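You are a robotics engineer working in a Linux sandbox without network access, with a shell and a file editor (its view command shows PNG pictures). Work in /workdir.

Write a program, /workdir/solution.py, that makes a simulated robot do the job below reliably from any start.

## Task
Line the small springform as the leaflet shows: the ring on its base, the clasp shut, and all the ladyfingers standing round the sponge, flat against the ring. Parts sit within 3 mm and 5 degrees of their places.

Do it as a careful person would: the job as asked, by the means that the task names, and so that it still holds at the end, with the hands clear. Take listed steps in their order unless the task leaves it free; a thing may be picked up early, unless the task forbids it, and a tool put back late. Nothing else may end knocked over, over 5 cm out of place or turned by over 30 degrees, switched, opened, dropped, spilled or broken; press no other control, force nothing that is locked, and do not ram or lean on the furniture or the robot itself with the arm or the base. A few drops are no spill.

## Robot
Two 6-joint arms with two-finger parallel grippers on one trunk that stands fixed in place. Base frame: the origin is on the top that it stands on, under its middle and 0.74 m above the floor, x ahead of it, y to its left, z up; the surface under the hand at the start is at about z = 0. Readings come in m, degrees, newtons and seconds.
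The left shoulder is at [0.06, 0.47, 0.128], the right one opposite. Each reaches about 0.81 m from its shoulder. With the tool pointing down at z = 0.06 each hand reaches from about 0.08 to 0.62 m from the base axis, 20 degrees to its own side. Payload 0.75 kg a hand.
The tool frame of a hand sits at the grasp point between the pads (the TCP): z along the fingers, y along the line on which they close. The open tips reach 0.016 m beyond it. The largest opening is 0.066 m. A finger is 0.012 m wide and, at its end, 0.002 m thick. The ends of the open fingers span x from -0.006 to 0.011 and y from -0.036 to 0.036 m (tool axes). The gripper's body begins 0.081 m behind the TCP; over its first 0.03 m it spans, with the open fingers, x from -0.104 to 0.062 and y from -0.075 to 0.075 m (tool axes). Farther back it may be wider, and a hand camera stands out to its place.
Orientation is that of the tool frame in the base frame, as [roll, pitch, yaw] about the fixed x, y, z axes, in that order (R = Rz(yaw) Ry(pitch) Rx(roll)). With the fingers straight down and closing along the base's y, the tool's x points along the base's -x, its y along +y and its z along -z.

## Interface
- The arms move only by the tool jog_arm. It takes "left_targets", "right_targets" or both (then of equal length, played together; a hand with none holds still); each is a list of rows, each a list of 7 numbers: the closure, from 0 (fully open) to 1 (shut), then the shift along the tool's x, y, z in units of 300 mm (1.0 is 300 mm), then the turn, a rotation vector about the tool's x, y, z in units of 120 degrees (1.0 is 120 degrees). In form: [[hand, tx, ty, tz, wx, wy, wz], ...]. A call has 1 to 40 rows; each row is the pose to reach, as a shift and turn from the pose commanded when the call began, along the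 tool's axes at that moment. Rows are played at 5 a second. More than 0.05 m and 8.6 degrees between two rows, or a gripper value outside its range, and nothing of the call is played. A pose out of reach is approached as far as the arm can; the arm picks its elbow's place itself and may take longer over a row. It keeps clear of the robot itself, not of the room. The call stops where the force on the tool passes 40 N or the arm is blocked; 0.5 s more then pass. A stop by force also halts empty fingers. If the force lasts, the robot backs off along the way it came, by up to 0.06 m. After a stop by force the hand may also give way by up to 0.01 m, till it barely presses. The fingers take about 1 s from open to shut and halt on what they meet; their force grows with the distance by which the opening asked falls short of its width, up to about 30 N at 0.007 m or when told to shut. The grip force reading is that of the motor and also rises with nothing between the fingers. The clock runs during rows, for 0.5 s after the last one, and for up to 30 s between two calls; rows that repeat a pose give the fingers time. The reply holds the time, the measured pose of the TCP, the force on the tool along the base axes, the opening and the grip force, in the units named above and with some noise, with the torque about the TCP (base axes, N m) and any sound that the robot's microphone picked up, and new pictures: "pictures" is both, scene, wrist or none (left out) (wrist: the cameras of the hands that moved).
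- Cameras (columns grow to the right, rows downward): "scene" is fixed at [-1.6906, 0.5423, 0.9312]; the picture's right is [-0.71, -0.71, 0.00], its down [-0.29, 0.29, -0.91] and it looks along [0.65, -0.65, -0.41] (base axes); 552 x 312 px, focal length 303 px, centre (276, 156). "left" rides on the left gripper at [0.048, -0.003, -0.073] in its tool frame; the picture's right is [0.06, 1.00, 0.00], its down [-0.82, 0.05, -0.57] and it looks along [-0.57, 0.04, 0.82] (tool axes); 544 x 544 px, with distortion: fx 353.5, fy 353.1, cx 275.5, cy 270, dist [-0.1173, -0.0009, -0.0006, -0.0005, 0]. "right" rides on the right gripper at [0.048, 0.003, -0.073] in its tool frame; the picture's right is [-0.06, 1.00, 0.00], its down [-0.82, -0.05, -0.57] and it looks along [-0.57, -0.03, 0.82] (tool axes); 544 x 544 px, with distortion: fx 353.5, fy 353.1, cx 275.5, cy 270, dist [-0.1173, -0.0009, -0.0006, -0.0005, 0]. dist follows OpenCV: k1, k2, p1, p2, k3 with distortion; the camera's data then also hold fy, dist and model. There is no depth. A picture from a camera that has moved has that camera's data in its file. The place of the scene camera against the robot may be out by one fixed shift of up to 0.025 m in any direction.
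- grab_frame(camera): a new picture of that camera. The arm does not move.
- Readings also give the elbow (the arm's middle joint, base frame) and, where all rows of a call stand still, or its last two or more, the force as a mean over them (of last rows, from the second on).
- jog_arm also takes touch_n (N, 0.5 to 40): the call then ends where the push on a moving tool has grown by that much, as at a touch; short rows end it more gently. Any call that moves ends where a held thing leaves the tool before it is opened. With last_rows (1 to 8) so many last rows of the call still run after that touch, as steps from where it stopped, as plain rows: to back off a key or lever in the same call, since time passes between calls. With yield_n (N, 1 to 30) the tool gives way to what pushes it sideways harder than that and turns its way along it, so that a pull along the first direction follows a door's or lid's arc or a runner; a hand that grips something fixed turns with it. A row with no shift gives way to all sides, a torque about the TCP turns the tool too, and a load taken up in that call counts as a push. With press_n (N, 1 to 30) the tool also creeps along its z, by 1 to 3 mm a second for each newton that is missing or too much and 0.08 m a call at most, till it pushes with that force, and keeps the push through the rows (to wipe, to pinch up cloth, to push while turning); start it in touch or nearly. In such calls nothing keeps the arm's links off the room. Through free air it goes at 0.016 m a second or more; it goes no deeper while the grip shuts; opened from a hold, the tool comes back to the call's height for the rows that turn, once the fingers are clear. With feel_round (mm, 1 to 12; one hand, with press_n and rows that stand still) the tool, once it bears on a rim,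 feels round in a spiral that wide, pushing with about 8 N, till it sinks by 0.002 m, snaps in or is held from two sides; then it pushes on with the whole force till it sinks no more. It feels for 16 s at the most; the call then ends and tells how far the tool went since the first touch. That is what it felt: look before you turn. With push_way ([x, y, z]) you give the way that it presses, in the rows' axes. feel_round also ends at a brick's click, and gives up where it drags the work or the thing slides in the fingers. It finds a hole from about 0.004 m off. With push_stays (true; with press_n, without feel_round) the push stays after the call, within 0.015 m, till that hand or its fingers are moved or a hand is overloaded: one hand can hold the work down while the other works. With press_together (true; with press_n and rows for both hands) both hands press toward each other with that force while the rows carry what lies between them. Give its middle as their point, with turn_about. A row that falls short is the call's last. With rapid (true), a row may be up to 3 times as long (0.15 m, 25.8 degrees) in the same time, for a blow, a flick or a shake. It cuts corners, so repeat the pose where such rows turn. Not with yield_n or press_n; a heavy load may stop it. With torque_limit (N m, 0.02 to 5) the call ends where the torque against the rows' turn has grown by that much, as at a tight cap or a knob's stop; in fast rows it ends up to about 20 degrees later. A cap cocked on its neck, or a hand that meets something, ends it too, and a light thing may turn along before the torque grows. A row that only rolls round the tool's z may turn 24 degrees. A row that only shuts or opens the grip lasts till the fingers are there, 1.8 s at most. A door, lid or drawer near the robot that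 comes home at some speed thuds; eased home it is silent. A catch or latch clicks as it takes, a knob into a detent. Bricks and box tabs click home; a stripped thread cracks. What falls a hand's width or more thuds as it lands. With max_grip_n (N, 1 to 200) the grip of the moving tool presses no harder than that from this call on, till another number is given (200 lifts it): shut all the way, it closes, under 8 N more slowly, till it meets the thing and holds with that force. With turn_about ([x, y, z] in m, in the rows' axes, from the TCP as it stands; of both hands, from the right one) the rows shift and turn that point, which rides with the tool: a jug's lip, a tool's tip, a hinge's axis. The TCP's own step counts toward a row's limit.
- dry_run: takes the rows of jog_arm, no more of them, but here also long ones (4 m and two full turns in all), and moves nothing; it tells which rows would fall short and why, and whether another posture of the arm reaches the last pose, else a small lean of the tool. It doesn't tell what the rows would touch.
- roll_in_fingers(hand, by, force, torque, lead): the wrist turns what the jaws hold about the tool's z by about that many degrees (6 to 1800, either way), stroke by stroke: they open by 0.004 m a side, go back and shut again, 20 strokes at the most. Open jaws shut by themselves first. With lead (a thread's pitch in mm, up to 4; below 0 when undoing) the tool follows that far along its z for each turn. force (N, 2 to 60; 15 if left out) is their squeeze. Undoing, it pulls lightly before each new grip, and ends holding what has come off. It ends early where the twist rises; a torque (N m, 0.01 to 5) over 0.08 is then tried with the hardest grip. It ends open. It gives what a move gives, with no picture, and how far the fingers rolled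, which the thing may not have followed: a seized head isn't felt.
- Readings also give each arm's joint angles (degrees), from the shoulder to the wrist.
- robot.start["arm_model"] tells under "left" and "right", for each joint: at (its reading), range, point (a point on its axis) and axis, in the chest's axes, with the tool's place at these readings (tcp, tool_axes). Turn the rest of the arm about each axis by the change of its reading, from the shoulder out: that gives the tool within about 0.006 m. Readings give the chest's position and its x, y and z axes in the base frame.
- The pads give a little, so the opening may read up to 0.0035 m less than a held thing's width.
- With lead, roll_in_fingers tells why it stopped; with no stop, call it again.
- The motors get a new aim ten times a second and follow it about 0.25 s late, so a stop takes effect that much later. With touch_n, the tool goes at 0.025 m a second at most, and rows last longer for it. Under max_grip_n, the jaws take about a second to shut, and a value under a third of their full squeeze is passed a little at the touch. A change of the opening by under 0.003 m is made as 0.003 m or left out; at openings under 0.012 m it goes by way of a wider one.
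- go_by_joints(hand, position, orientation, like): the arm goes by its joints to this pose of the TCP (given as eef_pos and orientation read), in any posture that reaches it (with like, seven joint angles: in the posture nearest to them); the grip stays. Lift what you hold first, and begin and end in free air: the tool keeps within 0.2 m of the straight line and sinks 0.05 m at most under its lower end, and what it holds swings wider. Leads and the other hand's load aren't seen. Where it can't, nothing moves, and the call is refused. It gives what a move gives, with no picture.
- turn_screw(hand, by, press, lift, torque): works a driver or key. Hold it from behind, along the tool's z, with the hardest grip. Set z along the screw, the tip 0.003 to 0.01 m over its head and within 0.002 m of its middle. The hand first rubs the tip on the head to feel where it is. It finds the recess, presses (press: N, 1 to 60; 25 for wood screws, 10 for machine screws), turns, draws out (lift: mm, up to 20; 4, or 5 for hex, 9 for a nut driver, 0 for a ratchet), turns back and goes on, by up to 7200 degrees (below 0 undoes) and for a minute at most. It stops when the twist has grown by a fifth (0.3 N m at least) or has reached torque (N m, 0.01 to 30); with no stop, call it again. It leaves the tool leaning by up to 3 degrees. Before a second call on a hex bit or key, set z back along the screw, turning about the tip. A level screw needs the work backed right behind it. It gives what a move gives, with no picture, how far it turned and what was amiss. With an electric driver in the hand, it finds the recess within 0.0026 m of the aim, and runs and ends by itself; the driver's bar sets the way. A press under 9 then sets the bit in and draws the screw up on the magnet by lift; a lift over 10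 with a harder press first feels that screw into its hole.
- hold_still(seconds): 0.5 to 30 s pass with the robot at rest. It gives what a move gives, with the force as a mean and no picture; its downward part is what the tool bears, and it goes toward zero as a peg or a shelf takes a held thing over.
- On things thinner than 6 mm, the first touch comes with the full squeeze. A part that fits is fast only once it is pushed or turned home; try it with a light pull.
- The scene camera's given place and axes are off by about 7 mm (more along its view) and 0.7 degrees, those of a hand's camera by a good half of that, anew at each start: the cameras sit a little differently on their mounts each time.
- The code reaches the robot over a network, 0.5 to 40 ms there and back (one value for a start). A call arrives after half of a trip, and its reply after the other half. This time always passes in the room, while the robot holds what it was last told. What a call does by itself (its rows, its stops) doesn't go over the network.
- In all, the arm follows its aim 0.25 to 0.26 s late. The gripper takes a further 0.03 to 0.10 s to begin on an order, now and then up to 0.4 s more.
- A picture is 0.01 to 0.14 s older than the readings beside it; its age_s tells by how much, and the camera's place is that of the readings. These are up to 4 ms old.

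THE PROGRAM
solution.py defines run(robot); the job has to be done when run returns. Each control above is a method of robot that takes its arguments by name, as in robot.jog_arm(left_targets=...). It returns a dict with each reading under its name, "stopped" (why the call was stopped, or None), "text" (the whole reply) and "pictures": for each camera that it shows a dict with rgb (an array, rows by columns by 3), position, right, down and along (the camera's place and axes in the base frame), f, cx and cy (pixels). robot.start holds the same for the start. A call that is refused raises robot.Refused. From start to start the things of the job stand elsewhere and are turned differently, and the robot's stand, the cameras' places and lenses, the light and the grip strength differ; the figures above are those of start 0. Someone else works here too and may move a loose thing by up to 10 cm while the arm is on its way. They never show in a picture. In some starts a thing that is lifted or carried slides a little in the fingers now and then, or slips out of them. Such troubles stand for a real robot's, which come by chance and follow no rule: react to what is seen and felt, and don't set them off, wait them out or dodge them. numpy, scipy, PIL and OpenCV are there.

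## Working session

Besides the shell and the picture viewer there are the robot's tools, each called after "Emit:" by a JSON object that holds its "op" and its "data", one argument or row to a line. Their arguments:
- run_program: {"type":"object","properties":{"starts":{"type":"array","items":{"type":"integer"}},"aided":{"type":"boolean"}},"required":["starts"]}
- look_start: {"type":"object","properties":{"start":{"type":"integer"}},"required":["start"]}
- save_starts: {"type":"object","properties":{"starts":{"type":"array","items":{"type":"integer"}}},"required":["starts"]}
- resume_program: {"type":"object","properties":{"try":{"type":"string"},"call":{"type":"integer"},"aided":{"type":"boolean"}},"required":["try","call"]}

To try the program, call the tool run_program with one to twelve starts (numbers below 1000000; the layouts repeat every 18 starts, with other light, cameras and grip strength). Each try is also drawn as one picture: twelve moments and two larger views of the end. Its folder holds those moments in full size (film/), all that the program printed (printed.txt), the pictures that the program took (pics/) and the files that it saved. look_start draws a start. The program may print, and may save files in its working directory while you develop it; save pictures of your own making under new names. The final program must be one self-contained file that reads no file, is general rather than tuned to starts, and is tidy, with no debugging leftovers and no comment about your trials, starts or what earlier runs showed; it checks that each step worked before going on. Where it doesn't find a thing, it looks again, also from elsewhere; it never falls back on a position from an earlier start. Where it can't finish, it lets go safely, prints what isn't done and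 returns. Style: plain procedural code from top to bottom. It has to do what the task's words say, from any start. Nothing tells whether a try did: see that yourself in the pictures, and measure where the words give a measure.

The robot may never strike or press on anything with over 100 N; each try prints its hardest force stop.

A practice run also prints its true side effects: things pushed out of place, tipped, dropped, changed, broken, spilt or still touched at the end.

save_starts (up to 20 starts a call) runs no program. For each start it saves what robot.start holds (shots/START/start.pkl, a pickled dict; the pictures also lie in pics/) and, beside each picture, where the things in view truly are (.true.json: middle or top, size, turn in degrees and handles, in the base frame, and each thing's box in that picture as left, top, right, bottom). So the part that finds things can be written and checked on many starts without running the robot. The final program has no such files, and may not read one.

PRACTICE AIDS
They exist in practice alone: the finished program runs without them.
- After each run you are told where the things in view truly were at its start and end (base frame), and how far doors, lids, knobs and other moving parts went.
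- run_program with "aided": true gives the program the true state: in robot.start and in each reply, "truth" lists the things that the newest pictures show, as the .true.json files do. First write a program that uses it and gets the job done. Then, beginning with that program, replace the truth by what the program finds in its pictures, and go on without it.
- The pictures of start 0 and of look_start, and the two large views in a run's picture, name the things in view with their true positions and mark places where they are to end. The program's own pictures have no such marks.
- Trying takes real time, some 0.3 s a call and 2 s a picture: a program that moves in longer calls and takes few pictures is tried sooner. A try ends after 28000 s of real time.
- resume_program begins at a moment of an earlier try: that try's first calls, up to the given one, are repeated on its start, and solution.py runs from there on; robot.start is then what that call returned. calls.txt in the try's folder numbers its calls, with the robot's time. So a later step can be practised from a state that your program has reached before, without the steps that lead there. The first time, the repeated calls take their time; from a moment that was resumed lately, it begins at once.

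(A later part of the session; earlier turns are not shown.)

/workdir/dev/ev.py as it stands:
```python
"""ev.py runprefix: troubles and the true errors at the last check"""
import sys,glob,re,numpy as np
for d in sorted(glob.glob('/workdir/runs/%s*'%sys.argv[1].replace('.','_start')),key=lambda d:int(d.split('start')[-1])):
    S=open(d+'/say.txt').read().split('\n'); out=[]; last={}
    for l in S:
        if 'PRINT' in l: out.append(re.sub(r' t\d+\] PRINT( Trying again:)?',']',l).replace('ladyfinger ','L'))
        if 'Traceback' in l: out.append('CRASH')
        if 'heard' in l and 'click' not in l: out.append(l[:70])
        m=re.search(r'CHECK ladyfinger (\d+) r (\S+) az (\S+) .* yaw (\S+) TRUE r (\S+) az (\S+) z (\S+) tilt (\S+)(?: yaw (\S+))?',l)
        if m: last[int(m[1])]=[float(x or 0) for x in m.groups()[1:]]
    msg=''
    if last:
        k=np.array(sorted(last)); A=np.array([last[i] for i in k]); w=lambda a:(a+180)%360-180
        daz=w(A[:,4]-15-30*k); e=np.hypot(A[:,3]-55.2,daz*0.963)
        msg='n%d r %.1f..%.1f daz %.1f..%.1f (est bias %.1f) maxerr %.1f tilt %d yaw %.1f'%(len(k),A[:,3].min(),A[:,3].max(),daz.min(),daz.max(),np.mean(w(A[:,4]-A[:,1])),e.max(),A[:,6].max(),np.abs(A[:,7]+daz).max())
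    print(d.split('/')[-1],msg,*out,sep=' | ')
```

Emit:
{"op": "run_program", "data": {
  "starts": [1,7,8,9,10,11,12,13,14,15],
  "aided": true
}}

```text
start 1: the program ran to its end; ended at 477 s after 381 calls; force stops 0; side effects: none; picture: runs/024_start1/film.png
truly, at the start (base frame, m): small pan base middle [0.268, -0.04, 0.015], turned -171.0 degrees; small pan ring middle [0.251, 0.347, 0.026], turned -60.0 degrees; ladyfinger middle [0.324, -0.356, 0.052], turned 169.0 degrees; ladyfinger middle [0.331, -0.321, 0.052], turned 169.0 degrees; ladyfinger middle [0.338, -0.285, 0.052], turned 169.0 degrees; ladyfinger middle [0.344, -0.25, 0.052], turned 169.0 degrees; ladyfinger middle [0.351, -0.215, 0.052], turned 169.0 degrees; ladyfinger middle [0.358, -0.179, 0.052], turned 169.0 degrees; ladyfinger middle [0.269, -0.346, 0.052], turned 169.0 degrees; ladyfinger middle [0.276, -0.31, 0.052], turned 169.0 degrees; ladyfinger middle [0.283, -0.275, 0.052], turned 169.0 degrees; ladyfinger middle [0.289, -0.24, 0.052], turned 169.0 degrees; ladyfinger middle [0.296, -0.204, 0.052], turned 169.0 degrees; ladyfinger middle [0.303, -0.169, 0.052], turned 169.0 degrees; striped tea towel middle [0.37, -0.48, 0.023], its own corners [[0.37, -0.512, 0.001], [0.48, -0.42, 0.009], [0.367, -0.425, 0.039], [0.214, -0.569, 0.001]], 21% lying open; biscuit rack middle [0.313, -0.263, 0.015], turned -101.0 degrees
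truly, at the end (base frame, m): small pan base middle [0.168, -0.09, 0.015], turned -174.0 degrees; small pan ring middle [0.167, -0.09, 0.029], turned -152.0 degrees; ladyfinger middle [0.127, -0.129, 0.049], turned 134.0 degrees; ladyfinger middle [0.114, -0.103, 0.049], turned 103.0 degrees; ladyfinger middle [0.114, -0.076, 0.049], turned -108.0 degrees; ladyfinger middle [0.13, -0.05, 0.049], turned -137.0 degrees; ladyfinger middle [0.156, -0.036, 0.049], turned -166.0 degrees; ladyfinger middle [0.183, -0.037, 0.049], turned 164.0 degrees; ladyfinger middle [0.208, -0.051, 0.049], turned 134.0 degrees; ladyfinger middle [0.222, -0.078, 0.049], turned 104.0 degrees; ladyfinger middle [0.221, -0.105, 0.049], turned -106.0 degrees; ladyfinger middle [0.206, -0.129, 0.049], turned -136.0 degrees; ladyfinger middle [0.181, -0.143, 0.049], turned -166.0 degrees; ladyfinger middle [0.153, -0.143, 0.049], turned 164.0 degrees; small pan clasp middle [0.145, -0.022, 0.031], turned to 0.0 degrees (shut 0.0, open 90.0); biscuit rack middle [0.31, -0.268, 0.015], turned -100.0 degrees
truly, parts that move: small pan clasp turns from 0 (shut) to 90 (open) degrees: 90 at the start, -0 to 90 on the way, 0 at the end; cream bakery box lid turns from 90 (shut) to 0 (open) degrees: 0 at the start, 0 to 0 on the way, 0 at the end

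start 7: the program ran to its end; ended at 498 s after 409 calls; force stops 0; side effects: none; picture: runs/024_start7/film.png
truly, at the start (base frame, m): small pan base middle [0.342, 0.083, 0.015], turned 179.0 degrees; small pan ring middle [0.221, 0.352, 0.026], turned -40.0 degrees; ladyfinger middle [0.291, -0.291, 0.052], turned 159.0 degrees; ladyfinger middle [0.304, -0.258, 0.052], turned 159.0 degrees; ladyfinger middle [0.317, -0.224, 0.052], turned 159.0 degrees; ladyfinger middle [0.33, -0.191, 0.052], turned 159.0 degrees; ladyfinger middle [0.343, -0.157, 0.052], turned 159.0 degrees; ladyfinger middle [0.356, -0.124, 0.052], turned 159.0 degrees; ladyfinger middle [0.239, -0.271, 0.052], turned 159.0 degrees; ladyfinger middle [0.252, -0.238, 0.052], turned 159.0 degrees; ladyfinger middle [0.264, -0.204, 0.052], turned 159.0 degrees; ladyfinger middle [0.277, -0.171, 0.052], turned 159.0 degrees; ladyfinger middle [0.29, -0.137, 0.052], turned 159.0 degrees; ladyfinger middle [0.303, -0.103, 0.052], turned 159.0 degrees; springform leaflet middle [0.559, 0.014, 0.133], turned -84.0 degrees; biscuit rack middle [0.297, -0.197, 0.015], turned -111.0 degrees
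truly, at the end (base frame, m): small pan base middle [0.148, -0.08, 0.015], turned 173.0 degrees; small pan ring middle [0.148, -0.08, 0.029], turned -139.0 degrees; ladyfinger middle [0.118, -0.126, 0.049], turned 146.0 degrees; ladyfinger middle [0.098, -0.104, 0.049], turned 115.0 degrees; ladyfinger middle [0.094, -0.076, 0.049], turned -95.0 degrees; ladyfinger middle [0.102, -0.05, 0.049], turned -124.0 degrees; ladyfinger middle [0.123, -0.032, 0.049], turned -153.0 degrees; ladyfinger middle [0.152, -0.025, 0.049], turned 177.0 degrees; ladyfinger middle [0.175, -0.037, 0.049], turned 147.0 degrees; ladyfinger middle [0.198, -0.055, 0.049], turned 117.0 degrees; ladyfinger middle [0.204, -0.082, 0.049], turned -94.0 degrees; ladyfinger middle [0.196, -0.11, 0.049], turned -123.0 degrees; ladyfinger middle [0.174, -0.129, 0.049], turned -153.0 degrees; ladyfinger middle [0.147, -0.135, 0.049], turned 178.0 degrees; small pan clasp middle [0.112, -0.019, 0.031], turned to 0.0 degrees (shut 0.0, open 90.0); biscuit rack middle [0.291, -0.208, 0.015], turned -111.0 degrees
truly, parts that move: small pan clasp turns from 0 (shut) to 90 (open) degrees: 90 at the start, -0 to 90 on the way, 0 at the end; cream bakery box lid flap turns from 90 (shut) to 0 (open) degrees: 0 at the start, 0 to 0 on the way, 0 at the end; cream bakery box right lid wing turns from 90 (shut) to 0 (open) degrees: 0 at the start, 0 to 0 on the way, 0 at the end; cream bakery box lid turns from 90 (shut) to 0 (open) degrees: 0 at the start, 0 to 0 on the way, 0 at the end; cream bakery box right back ear turns from 90 (shut) to 0 (open) degrees: 0 at the start, 0 to 0 on the way, 0 at the end

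start 8: the program ran to its end; ended at 230 s after 158 calls; force stops 0; side effects: ladyfinger broken; picture: runs/024_start8/film.png
truly, at the start (base frame, m): small pan base middle [0.317, 0.089, 0.015], turned -138.0 degrees; small pan ring middle [0.27, 0.395, 0.026], turned -74.0 degrees; ladyfinger middle [0.362, -0.295, 0.052], turned -172.0 degrees; ladyfinger middle [0.357, -0.259, 0.052], turned -172.0 degrees; ladyfinger middle [0.352, -0.224, 0.052], turned -172.0 degrees; ladyfinger middle [0.346, -0.188, 0.052], turned -172.0 degrees; ladyfinger middle [0.341, -0.153, 0.052], turned -172.0 degrees; ladyfinger middle [0.336, -0.117, 0.052], turned -172.0 degrees; ladyfinger middle [0.307, -0.303, 0.052], turned -172.0 degrees; ladyfinger middle [0.301, -0.268, 0.052], turned -172.0 degrees; ladyfinger middle [0.296, -0.232, 0.052], turned -172.0 degrees; ladyfinger middle [0.291, -0.196, 0.052], turned -172.0 degrees; ladyfinger middle [0.286, -0.161, 0.052], turned -172.0 degrees; ladyfinger middle [0.28, -0.125, 0.052], turned -172.0 degrees; striped tea towel middle [0.37, -0.43, 0.023], its own corners [[0.37, -0.462, 0.001], [0.48, -0.37, 0.009], [0.367, -0.375, 0.039], [0.214, -0.519, 0.001]], 21% lying open; springform leaflet middle [0.582, 0.024, 0.133], turned -84.0 degrees
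truly, at the end (base frame, m): small pan base middle [0.177, -0.065, 0.015], turned -142.0 degrees; small pan ring middle [0.176, -0.065, 0.029], turned -155.0 degrees; ladyfinger middle [0.357, -0.259, 0.052], turned -172.0 degrees; ladyfinger middle [0.352, -0.224, 0.052], turned -172.0 degrees; ladyfinger middle [0.346, -0.188, 0.052], turned -172.0 degrees; ladyfinger middle [0.341, -0.153, 0.052], turned -172.0 degrees; ladyfinger middle [0.336, -0.117, 0.052], turned -172.0 degrees; ladyfinger middle [0.307, -0.303, 0.052], turned -172.0 degrees; ladyfinger middle [0.301, -0.268, 0.052], turned -172.0 degrees; ladyfinger middle [0.296, -0.232, 0.052], turned -172.0 degrees; ladyfinger middle [0.291, -0.196, 0.052], turned -172.0 degrees; ladyfinger middle [0.286, -0.161, 0.052], turned -172.0 degrees; ladyfinger middle [-11.0, 24.299, -60.7], turned -171.0 degrees; small pan clasp middle [0.159, 0.004, 0.031], turned to 0.0 degrees (shut 0.0, open 90.0); biscuit rack middle [0.321, -0.21, 0.015], turned -82.0 degrees; striped tea towel middle [0.37, -0.43, 0.023], its own corners [[0.37, -0.462, 0.001], [0.48, -0.37, 0.009], [0.367, -0.375, 0.039], [0.214, -0.519, 0.001]], 21% lying open
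truly, parts that move: small pan clasp turns from 0 (shut) to 90 (open) degrees: 90 at the start, -0 to 90 on the way, 0 at the end; cream bakery box right side turns from 90 (shut) to 0 (open) degrees: 0 at the start, 0 to 0 on the way, 0 at the end
Trying again: the clasp was not found
Trying again: the clasp was not found
Trying again: the right arm was stopped: stopped in row 1 (right hand): the held thing left the tool; the commanded pose is now the measured one
 the commanded pose is now the measured one

During handling of the above exception, another exception occurred:

Traceback (most recent call last):
  File "solution.py", line 1338, in run
    globals().get('experiment',_run)(spy)
    ~~~~~~~~~~~~~~~~~~~~~~~~~~~~~~~~^^^^^
  File "solution.py", line 1242, in run
    if not persist(robot, *step) and (len(step) == 1 or held_by("right")):
           ~~~~~~~^^^^^^^^^^^^^^
  File "solution.py", line 1234, in persist
    mishap(robot)
    ~~~~~~^^^^^^^
  File "solution.py", line 1353, in mishap
    raise RuntimeError('dropped')
RuntimeError: dropped

start 9: the program ran to its end; ended at 471 s after 383 calls; force stops 0; side effects: none; picture: runs/024_start9/film.png
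truly, at the start (base frame, m): small pan base middle [0.328, 0.117, 0.015], turned -159.0 degrees; small pan ring middle [0.269, 0.321, 0.026], turned -42.0 degrees; ladyfinger middle [0.364, -0.302, 0.052], turned -168.0 degrees; ladyfinger middle [0.356, -0.267, 0.052], turned -168.0 degrees; ladyfinger middle [0.349, -0.232, 0.052], turned -168.0 degrees; ladyfinger middle [0.341, -0.197, 0.052], turned -168.0 degrees; ladyfinger middle [0.334, -0.161, 0.052], turned -168.0 degrees; ladyfinger middle [0.326, -0.126, 0.052], turned -168.0 degrees; ladyfinger middle [0.309, -0.314, 0.052], turned -168.0 degrees; ladyfinger middle [0.302, -0.279, 0.052], turned -168.0 degrees; ladyfinger middle [0.294, -0.243, 0.052], turned -168.0 degrees; ladyfinger middle [0.287, -0.208, 0.052], turned -168.0 degrees; ladyfinger middle [0.279, -0.173, 0.052], turned -168.0 degrees; ladyfinger middle [0.271, -0.138, 0.052], turned -168.0 degrees; springform leaflet middle [0.568, 0.085, 0.133], turned -88.0 degrees; small pan clasp middle [0.217, 0.242, 0.028], turned to 90.0 degrees (shut 0.0, open 90.0)
truly, at the end (base frame, m): small pan base middle [0.156, -0.028, 0.015], turned -165.0 degrees; small pan ring middle [0.155, -0.026, 0.029], turned -134.0 degrees; ladyfinger middle [0.13, -0.075, 0.049], turned 151.0 degrees; ladyfinger middle [0.109, -0.055, 0.049], turned 121.0 degrees; ladyfinger middle [0.101, -0.029, 0.049], turned -89.0 degrees; ladyfinger middle [0.108, -0.001, 0.049], turned -119.0 degrees; ladyfinger middle [0.127, 0.019, 0.049], turned -147.0 degrees; ladyfinger middle [0.154, 0.028, 0.049], turned -178.0 degrees; ladyfinger middle [0.181, 0.021, 0.049], turned 153.0 degrees; ladyfinger middle [0.202, 0.002, 0.049], turned 122.0 degrees; ladyfinger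 middle [0.21, -0.025, 0.049], turned -88.0 degrees; ladyfinger middle [0.205, -0.053, 0.049], turned -118.0 degrees; ladyfinger middle [0.184, -0.073, 0.049], turned -148.0 degrees; ladyfinger middle [0.158, -0.082, 0.049], turned -178.0 degrees; small pan clasp middle [0.114, 0.031, 0.031], turned to 0.0 degrees (shut 0.0, open 90.0); biscuit rack middle [0.312, -0.228, 0.015], turned -78.0 degrees
truly, parts that move: small pan clasp turns from 0 (shut) to 90 (open) degrees: 90 at the start, -0 to 90 on the way, 0 at the end

start 10: the program ran to its end; ended at 441 s after 371 calls; force stops 0; side effects: none; picture: runs/024_start10/film.png
truly, at the start (base frame, m): small pan base middle [0.33, 0.039, 0.015], turned 64.0 degrees; small pan ring middle [0.36, 0.333, 0.026], turned -45.0 degrees; ladyfinger middle [0.374, -0.298, 0.052], turned -171.0 degrees; ladyfinger middle [0.368, -0.263, 0.052], turned -171.0 degrees; ladyfinger middle [0.363, -0.227, 0.052], turned -171.0 degrees; ladyfinger middle [0.357, -0.192, 0.052], turned -171.0 degrees; ladyfinger middle [0.352, -0.156, 0.052], turned -171.0 degrees; ladyfinger middle [0.346, -0.121, 0.052], turned -171.0 degrees; ladyfinger middle [0.319, -0.307, 0.052], turned -171.0 degrees; ladyfinger middle [0.313, -0.272, 0.052], turned -171.0 degrees; ladyfinger middle [0.307, -0.236, 0.052], turned -171.0 degrees; ladyfinger middle [0.302, -0.2, 0.052], turned -171.0 degrees; ladyfinger middle [0.296, -0.165, 0.052], turned -171.0 degrees; ladyfinger middle [0.291, -0.129, 0.052], turned -171.0 degrees; biscuit rack middle [0.332, -0.214, 0.015], turned -81.0 degrees; striped tea towel middle [0.37, -0.43, 0.023], its own corners [[0.37, -0.462, 0.001], [0.48, -0.37, 0.009], [0.367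, -0.375, 0.039], [0.214, -0.519, 0.001]], 21% lying open
truly, at the end (base frame, m): small pan base middle [0.152, -0.081, 0.015], turned 50.0 degrees; small pan ring middle [0.152, -0.08, 0.029], turned -134.0 degrees; ladyfinger middle [0.126, -0.13, 0.049], turned 151.0 degrees; ladyfinger middle [0.106, -0.109, 0.049], turned 121.0 degrees; ladyfinger middle [0.097, -0.082, 0.049], turned -91.0 degrees; ladyfinger middle [0.104, -0.055, 0.049], turned -119.0 degrees; ladyfinger middle [0.123, -0.034, 0.049], turned -149.0 degrees; ladyfinger middle [0.151, -0.026, 0.049], turned -179.0 degrees; ladyfinger middle [0.178, -0.032, 0.049], turned 152.0 degrees; ladyfinger middle [0.199, -0.055, 0.049], turned 122.0 degrees; ladyfinger middle [0.207, -0.08, 0.049], turned -89.0 degrees; ladyfinger middle [0.201, -0.106, 0.049], turned -118.0 degrees; ladyfinger middle [0.181, -0.128, 0.049], turned -148.0 degrees; ladyfinger middle [0.154, -0.136, 0.049], turned -178.0 degrees; small pan clasp middle [0.111, -0.022, 0.031], turned to 0.0 degrees (shut 0.0, open 90.0); biscuit rack middle [0.327, -0.22, 0.015], turned -80.0 degrees
truly, parts that move: small pan clasp turns from 0 (shut) to 90 (open) degrees: 90 at the start, -0 to 90 on the way, 0 at the end; cream bakery box right back ear turns from 90 (shut) to 0 (open) degrees: 0 at the start, 0 to 0 on the way, 0 at the end; cream bakery box right lid wing turns from 90 (shut) to 0 (open) degrees: 0 at the start, 0 to 0 on the way, 0 at the end; cream bakery box right side turns from 90 (shut) to 0 (open) degrees: 0 at the start, 0 to 0 on the way, 0 at the end

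start 11: the program ran to its end; ended at 105 s after 104 calls; force stops 0; side effects: none; picture: runs/024_start11/film.png
truly, at the start (base frame, m): small pan base middle [0.33, 0.039, 0.015], turned 135.0 degrees; small pan ring middle [0.285, 0.294, 0.026], turned -160.0 degrees; ladyfinger middle [0.328, -0.301, 0.052], turned -178.0 degrees; ladyfinger middle [0.327, -0.265, 0.052], turned -178.0 degrees; ladyfinger middle [0.325, -0.229, 0.052], turned -178.0 degrees; ladyfinger middle [0.324, -0.193, 0.052], turned -178.0 degrees; ladyfinger middle [0.322, -0.157, 0.052], turned -178.0 degrees; ladyfinger middle [0.321, -0.121, 0.052], turned -178.0 degrees; ladyfinger middle [0.272, -0.303, 0.052], turned -178.0 degrees; ladyfinger middle [0.271, -0.267, 0.052], turned -178.0 degrees; ladyfinger middle [0.269, -0.231, 0.052], turned -178.0 degrees; ladyfinger middle [0.268, -0.195, 0.052], turned -178.0 degrees; ladyfinger middle [0.266, -0.159, 0.052], turned -178.0 degrees; ladyfinger middle [0.265, -0.123, 0.052], turned -178.0 degrees; biscuit rack middle [0.297, -0.212, 0.015], turned -88.0 degrees; springform leaflet middle [0.581, 0.107, 0.133], turned -91.0 degrees
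truly, at the end (base frame, m): small pan base middle [0.329, 0.039, 0.015], turned 135.0 degrees; small pan ring middle [0.338, 0.042, 0.033], turned -115.0 degrees; ladyfinger middle [0.328, -0.301, 0.052], turned -178.0 degrees; ladyfinger middle [0.327, -0.265, 0.052], turned -178.0 degrees; ladyfinger middle [0.325, -0.229, 0.052], turned -178.0 degrees; ladyfinger middle [0.324, -0.193, 0.052], turned -178.0 degrees; ladyfinger middle [0.322, -0.157, 0.052], turned -178.0 degrees; ladyfinger middle [0.321, -0.121, 0.052], turned -178.0 degrees; ladyfinger middle [0.272, -0.303, 0.052], turned -178.0 degrees; ladyfinger middle [0.271, -0.267, 0.052], turned -178.0 degrees; ladyfinger middle [0.269, -0.231, 0.052], turned -178.0 degrees; ladyfinger middle [0.268, -0.195, 0.052], turned -178.0 degrees; ladyfinger middle [0.266, -0.159, 0.052], turned -178.0 degrees; ladyfinger middle [0.265, -0.123, 0.052], turned -178.0 degrees; small pan clasp middle [0.248, 0.069, 0.04], turned to 90.0 degrees (shut 0.0, open 90.0); springform leaflet middle [0.581, 0.107, 0.133], turned -91.0 degrees
truly, parts that move: small pan clasp turns from 0 (shut) to 90 (open) degrees: 90 at the start, 90 to 90 on the way, 90 at the end
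Trying again: the ring does not sit on the base
Trying again: the ring does not sit on the base
Trying again: the base has been moved
Trying again: the ring does not sit on the base

start 12: the program ran to its end; ended at 480 s after 382 calls; force stops 0; side effects: none; picture: runs/024_start12/film.png
truly, at the start (base frame, m): small pan base middle [0.278, -0.035, 0.015], turned -132.0 degrees; small pan ring middle [0.354, 0.208, 0.026], turned -83.0 degrees; ladyfinger middle [0.334, -0.361, 0.052], turned -179.0 degrees; ladyfinger middle [0.334, -0.325, 0.052], turned -179.0 degrees; ladyfinger middle [0.333, -0.289, 0.052], turned -179.0 degrees; ladyfinger middle [0.332, -0.253, 0.052], turned -179.0 degrees; ladyfinger middle [0.331, -0.217, 0.052], turned -179.0 degrees; ladyfinger middle [0.331, -0.181, 0.052], turned -179.0 degrees; ladyfinger middle [0.278, -0.362, 0.052], turned -179.0 degrees; ladyfinger middle [0.278, -0.326, 0.052], turned -179.0 degrees; ladyfinger middle [0.277, -0.29, 0.052], turned -179.0 degrees; ladyfinger middle [0.276, -0.254, 0.052], turned -179.0 degrees; ladyfinger middle [0.275, -0.218, 0.052], turned -179.0 degrees; ladyfinger middle [0.275, -0.182, 0.052], turned -179.0 degrees; biscuit rack middle [0.305, -0.272, 0.015], turned -89.0 degrees; striped tea towel middle [0.37, -0.48, 0.023], its own corners [[0.37, -0.512, 0.001], [0.48, -0.42, 0.009], [0.367, -0.425, 0.039], [0.214, -0.569, 0.001]], 21% lying open
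truly, at the end (base frame, m): small pan base middle [0.186, -0.066, 0.015], turned -136.0 degrees; small pan ring middle [0.186, -0.065, 0.029], turned -142.0 degrees; ladyfinger middle [0.157, -0.111, 0.049], turned 145.0 degrees; ladyfinger middle [0.136, -0.088, 0.049], turned 114.0 degrees; ladyfinger middle [0.131, -0.061, 0.049], turned -94.0 degrees; ladyfinger middle [0.14, -0.034, 0.049], turned -125.0 degrees; ladyfinger middle [0.164, -0.016, 0.049], turned -154.0 degrees; ladyfinger middle [0.191, -0.012, 0.049], turned 175.0 degrees; ladyfinger middle [0.218, -0.021, 0.049], turned 145.0 degrees; ladyfinger middle [0.237, -0.042, 0.049], turned 115.0 degrees; ladyfinger middle [0.241, -0.07, 0.049], turned -94.0 degrees; ladyfinger middle [0.231, -0.097, 0.049], turned -124.0 degrees; ladyfinger middle [0.209, -0.115, 0.049], turned -154.0 degrees; ladyfinger middle [0.183, -0.121, 0.049], turned 176.0 degrees; small pan clasp middle [0.153, -0.002, 0.031], turned to 0.0 degrees (shut 0.0, open 90.0); biscuit rack middle [0.303, -0.275, 0.015], turned -88.0 degrees
truly, parts that move: small pan clasp turns from 0 (shut) to 90 (open) degrees: 90 at the start, -0 to 90 on the way, 0 at the end

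start 13: the program ran to its end; ended at 287 s after 235 calls; force stops 0; side effects: none; picture: runs/024_start13/film.png
truly, at the start (base frame, m): small pan base middle [0.287, 0.147, 0.015], turned -97.0 degrees; small pan ring middle [0.331, 0.391, 0.026], turned -114.0 degrees; ladyfinger middle [0.309, -0.295, 0.052], turned 174.0 degrees; ladyfinger middle [0.313, -0.259, 0.052], turned 174.0 degrees; ladyfinger middle [0.317, -0.223, 0.052], turned 174.0 degrees; ladyfinger middle [0.321, -0.187, 0.052], turned 174.0 degrees; ladyfinger middle [0.325, -0.152, 0.052], turned 174.0 degrees; ladyfinger middle [0.329, -0.116, 0.052], turned 174.0 degrees; ladyfinger middle [0.254, -0.289, 0.052], turned 174.0 degrees; ladyfinger middle [0.258, -0.253, 0.052], turned 174.0 degrees; ladyfinger middle [0.262, -0.217, 0.052], turned 174.0 degrees; ladyfinger middle [0.266, -0.181, 0.052], turned 174.0 degrees; ladyfinger middle [0.27, -0.145, 0.052], turned 174.0 degrees; ladyfinger middle [0.273, -0.11, 0.052], turned 174.0 degrees; springform leaflet middle [0.538, 0.035, 0.133], turned -106.0 degrees; biscuit rack middle [0.291, -0.202, 0.015], turned -96.0 degrees
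truly, at the end (base frame, m): small pan base middle [0.171, -0.077, 0.015], turned -100.0 degrees; small pan ring middle [0.17, -0.077, 0.029], turned -128.0 degrees; ladyfinger middle [0.31, -0.3, 0.052], turned 176.0 degrees; ladyfinger middle [0.312, -0.264, 0.052], turned 176.0 degrees; ladyfinger middle [0.315, -0.228, 0.052], turned 176.0 degrees; ladyfinger middle [0.318, -0.192, 0.052], turned 176.0 degrees; ladyfinger middle [0.321, -0.157, 0.052], turned 176.0 degrees; ladyfinger middle [0.324, -0.121, 0.052], turned 175.0 degrees; ladyfinger middle [0.253, -0.303, 0.051], turned 176.0 degrees; ladyfinger middle [0.225, -0.07, 0.049], turned -83.0 degrees; ladyfinger middle [0.222, -0.097, 0.049], turned -113.0 degrees; ladyfinger middle [0.203, -0.121, 0.049], turned -142.0 degrees; ladyfinger middle [0.178, -0.13, 0.049], turned -173.0 degrees; biscuit rack middle [0.289, -0.208, 0.015], turned -94.0 degrees; small pan clasp middle [0.124, -0.024, 0.031], turned to 0.0 degrees (shut 0.0, open 90.0); striped tea towel middle [0.37, -0.43, 0.023], its own corners [[0.37, -0.462, 0.001], [0.48, -0.37, 0.009], [0.367, -0.375, 0.039], [0.214, -0.519, 0.001]], 21% lying open
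truly, parts that move: small pan clasp turns from 0 (shut) to 90 (open) degrees: 90 at the start, -0 to 90 on the way, 0 at the end
Trying again: the clasp was not found
Trying again: ladyfinger 6 has slipped
run_path>.Trouble: ladyfinger 6 has slipped

During handling of the above exception, another exception occurred:

Traceback (most recent call last):
  File "solution.py", line 1338, in run
    globals().get('experiment',_run)(spy)
    ~~~~~~~~~~~~~~~~~~~~~~~~~~~~~~~~^^^^^
  File "solution.py", line 1242, in run
    if not persist(robot, *step) and (len(step) == 1 or held_by("right")):
           ~~~~~~~^^^^^^^^^^^^^^
  File "solution.py", line 1234, in persist
    mishap(robot)
    ~~~~~~^^^^^^^
  File "solution.py", line 1353, in mishap
    raise RuntimeError('dropped')
RuntimeError: dropped

start 14: the program ran to its end; ended at 363 s after 272 calls; force stops 0; side effects: none; picture: runs/024_start14/film.png
truly, at the start (base frame, m): small pan base middle [0.291, 0.027, 0.015], turned 145.0 degrees; small pan ring middle [0.223, 0.345, 0.026], turned -74.0 degrees; ladyfinger middle [0.437, -0.281, 0.052], turned -154.0 degrees; ladyfinger middle [0.421, -0.248, 0.052], turned -154.0 degrees; ladyfinger middle [0.406, -0.216, 0.052], turned -154.0 degrees; ladyfinger middle [0.39, -0.184, 0.052], turned -154.0 degrees; ladyfinger middle [0.374, -0.151, 0.052], turned -154.0 degrees; ladyfinger middle [0.358, -0.119, 0.052], turned -154.0 degrees; ladyfinger middle [0.387, -0.305, 0.052], turned -154.0 degrees; ladyfinger middle [0.371, -0.273, 0.052], turned -154.0 degrees; ladyfinger middle [0.355, -0.241, 0.052], turned -154.0 degrees; ladyfinger middle [0.339, -0.208, 0.052], turned -154.0 degrees; ladyfinger middle [0.324, -0.176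, 0.052], turned -154.0 degrees; ladyfinger middle [0.308, -0.144, 0.052], turned -154.0 degrees; springform leaflet middle [0.597, 0.074, 0.133], turned -90.0 degrees; biscuit rack middle [0.373, -0.212, 0.015], turned -64.0 degrees
truly, at the end (base frame, m): small pan base middle [0.199, -0.065, 0.015], turned 143.0 degrees; small pan ring middle [0.199, -0.065, 0.029], turned -142.0 degrees; ladyfinger middle [0.433, -0.283, 0.052], turned -152.0 degrees; ladyfinger middle [0.416, -0.251, 0.052], turned -152.0 degrees; ladyfinger middle [0.4, -0.22, 0.052], turned -152.0 degrees; ladyfinger middle [0.383, -0.188, 0.052], turned -152.0 degrees; ladyfinger middle [0.367, -0.156, 0.052], turned -153.0 degrees; ladyfinger middle [0.206, -0.01, 0.049], turned 173.0 degrees; ladyfinger middle [0.232, -0.02, 0.049], turned 144.0 degrees; ladyfinger middle [0.251, -0.043, 0.049], turned 113.0 degrees; ladyfinger middle [0.254, -0.07, 0.049], turned -97.0 degrees; ladyfinger middle [0.244, -0.097, 0.049], turned -126.0 degrees; ladyfinger middle [0.221, -0.115, 0.049], turned -155.0 degrees; ladyfinger middle [0.194, -0.119, 0.049], turned 174.0 degrees; small pan clasp middle [0.166, -0.002, 0.031], turned to 0.0 degrees (shut 0.0, open 90.0); biscuit rack middle [0.366, -0.217, 0.015], turned -62.0 degrees
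truly, parts that move: small pan clasp turns from 0 (shut) to 90 (open) degrees: 90 at the start, -0 to 90 on the way, 0 at the end
Trying again: the rack was not found
Trying again: the rack was not found
Trying again: ladyfinger 8 has slipped
run_path>.Trouble: ladyfinger 8 has slipped

During handling of the above exception, another exception occurred:

Traceback (most recent call last):
  File "solution.py", line 1338, in run
    globals().get('experiment',_run)(spy)
    ~~~~~~~~~~~~~~~~~~~~~~~~~~~~~~~~^^^^^
  File "solution.py", line 1242, in run
    if not persist(robot, *step) and (len(step) == 1 or held_by("right")):
           ~~~~~~~^^^^^^^^^^^^^^
  File "solution.py", line 1234, in persist
    mishap(robot)
    ~~~~~~^^^^^^^
  File "solution.py", line 1353, in mishap
    raise RuntimeError('dropped')
RuntimeError: dropped

start 15: the program ran to its end; ended at 319 s after 239 calls; force stops 0; side effects: none; picture: runs/024_start15/film.png
truly, at the start (base frame, m): small pan base middle [0.318, 0.032, 0.015], turned -147.0 degrees; small pan ring middle [0.272, 0.42, 0.026], turned -170.0 degrees; ladyfinger middle [0.342, -0.31, 0.052], turned 174.0 degrees; ladyfinger middle [0.346, -0.274, 0.052], turned 174.0 degrees; ladyfinger middle [0.35, -0.239, 0.052], turned 174.0 degrees; ladyfinger middle [0.353, -0.203, 0.052], turned 174.0 degrees; ladyfinger middle [0.357, -0.167, 0.052], turned 174.0 degrees; ladyfinger middle [0.361, -0.131, 0.052], turned 174.0 degrees; ladyfinger middle [0.286, -0.304, 0.052], turned 174.0 degrees; ladyfinger middle [0.29, -0.268, 0.052], turned 174.0 degrees; ladyfinger middle [0.294, -0.233, 0.052], turned 174.0 degrees; ladyfinger middle [0.298, -0.197, 0.052], turned 174.0 degrees; ladyfinger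 middle [0.301, -0.161, 0.052], turned 174.0 degrees; ladyfinger middle [0.305, -0.125, 0.052], turned 174.0 degrees; striped tea towel middle [0.37, -0.43, 0.023], its own corners [[0.37, -0.462, 0.001], [0.48, -0.37, 0.009], [0.367, -0.375, 0.039], [0.214, -0.519, 0.001]], 21% lying open; biscuit rack middle [0.324, -0.218, 0.015], turned -96.0 degrees
truly, at the end (base frame, m): small pan base middle [0.191, -0.061, 0.015], turned -153.0 degrees; small pan ring middle [0.19, -0.062, 0.029], turned -132.0 degrees; ladyfinger middle [0.342, -0.316, 0.052], turned 176.0 degrees; ladyfinger middle [0.345, -0.28, 0.052], turned 176.0 degrees; ladyfinger middle [0.347, -0.244, 0.052], turned 176.0 degrees; ladyfinger middle [0.35, -0.208, 0.052], turned 176.0 degrees; ladyfinger middle [0.355, -0.137, 0.052], turned 176.0 degrees; ladyfinger middle [0.287, -0.312, 0.052], turned 176.0 degrees; ladyfinger middle [0.287, -0.284, 0.051], turned 179.0 degrees; ladyfinger middle [0.245, -0.056, 0.049], turned -85.0 degrees; ladyfinger middle [0.242, -0.085, 0.049], turned -117.0 degrees; ladyfinger middle [0.222, -0.106, 0.049], turned -146.0 degrees; ladyfinger middle [0.196, -0.115, 0.049], turned -176.0 degrees; biscuit rack middle [0.32, -0.224, 0.015], turned -94.0 degrees; small pan clasp middle [0.147, -0.005, 0.031], turned to 0.0 degrees (shut 0.0, open 90.0); striped tea towel middle [0.37, -0.43, 0.023], its own corners [[0.37, -0.462, 0.001], [0.48, -0.37, 0.009], [0.367, -0.375, 0.039], [0.214, -0.519, 0.001]], 21% lying open
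truly, parts that move: small pan clasp turns from 0 (shut) to 90 (open) degrees: 90 at the start, -0 to 90 on the way, 0 at the end
Trying again: the clasp was not found
Trying again: the clasp was not found
Trying again: the right arm was stopped: stopped in row 5 (right hand): the held thing left the tool; the commanded pose is now the measured one
 the commanded pose is now the measured one

During handling of the above exception, another exception occurred:

Traceback (most recent call last):
  File "solution.py", line 1338, in run
    globals().get('experiment',_run)(spy)
    ~~~~~~~~~~~~~~~~~~~~~~~~~~~~~~~~^^^^^
  File "solution.py", line 1242, in run
    if not persist(robot, *step) and (len(step) == 1 or held_by("right")):
           ~~~~~~~^^^^^^^^^^^^^^
  File "solution.py", line 1234, in persist
    mishap(robot)
    ~~~~~~^^^^^^^
  File "solution.py", line 1353, in mishap
    raise RuntimeError('dropped')
RuntimeError: dropped
```

```bash
cd /workdir/dev; python3 ev.py 024
```

```text
024_start1 | n12 r 54.5..56.6 daz -0.5..2.5 (est bias 1.1) maxerr 2.5 tilt 3 yaw 1.0
024_start7 | n12 r 50.8..56.6 daz -0.4..3.0 (est bias 0.8) maxerr 4.8 tilt 5 yaw 2.0
024_start8 |  | [c95 v32] the clasp was not found | [c106 v37] the clasp was not found | [c149 v50 t217] !! None ['heard: crash'] | [c150 v50] the right arm was stopped: stopped in row 1 (right hand): the held thing left the tool; the commanded pose is now the measured one | CRASH | CRASH
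024_start9 | n12 r 53.0..56.0 daz -1.1..2.2 (est bias 0.8) maxerr 2.4 tilt 0 yaw 2.0
024_start10 | n12 r 53.7..55.5 daz -2.0..2.0 (est bias 0.3) maxerr 2.4 tilt 0 yaw 2.0
024_start11 |  | [c34 v16] the ring does not sit on the base | [c66 v30] the ring does not sit on the base | [c85 v38] the base has been moved | [c104 v47] the ring does not sit on the base
024_start12 | n12 r 53.5..56.4 daz 0.7..4.2 (est bias 2.0) maxerr 4.4 tilt 0 yaw 3.0
024_start13 | n5 r 53.6..55.0 daz -0.1..1.6 (est bias 0.5) maxerr 2.2 tilt 0 yaw 1.0 | [c107 v36] the clasp was not found | [c228 v82] L6 has slipped | CRASH | CRASH
024_start14 | n7 r 53.7..56.5 daz -0.3..2.8 (est bias 0.7) maxerr 2.7 tilt 1 yaw 2.0 | [c71 v26] the rack was not found | [c77 v29] the rack was not found | [c265 v97] L8 has slipped | CRASH | CRASH
024_start15 | n4 r 54.2..55.5 daz 1.4..2.3 (est bias 1.2) maxerr 2.4 tilt 1 yaw 2.0 | [c110 v38] the clasp was not found | [c121 v43] the clasp was not found | [c232 v85] the right arm was stopped: stopped in row 5 (right hand): the held thing left the tool; the commanded pose is now the measured one | CRASH | CRASH
```

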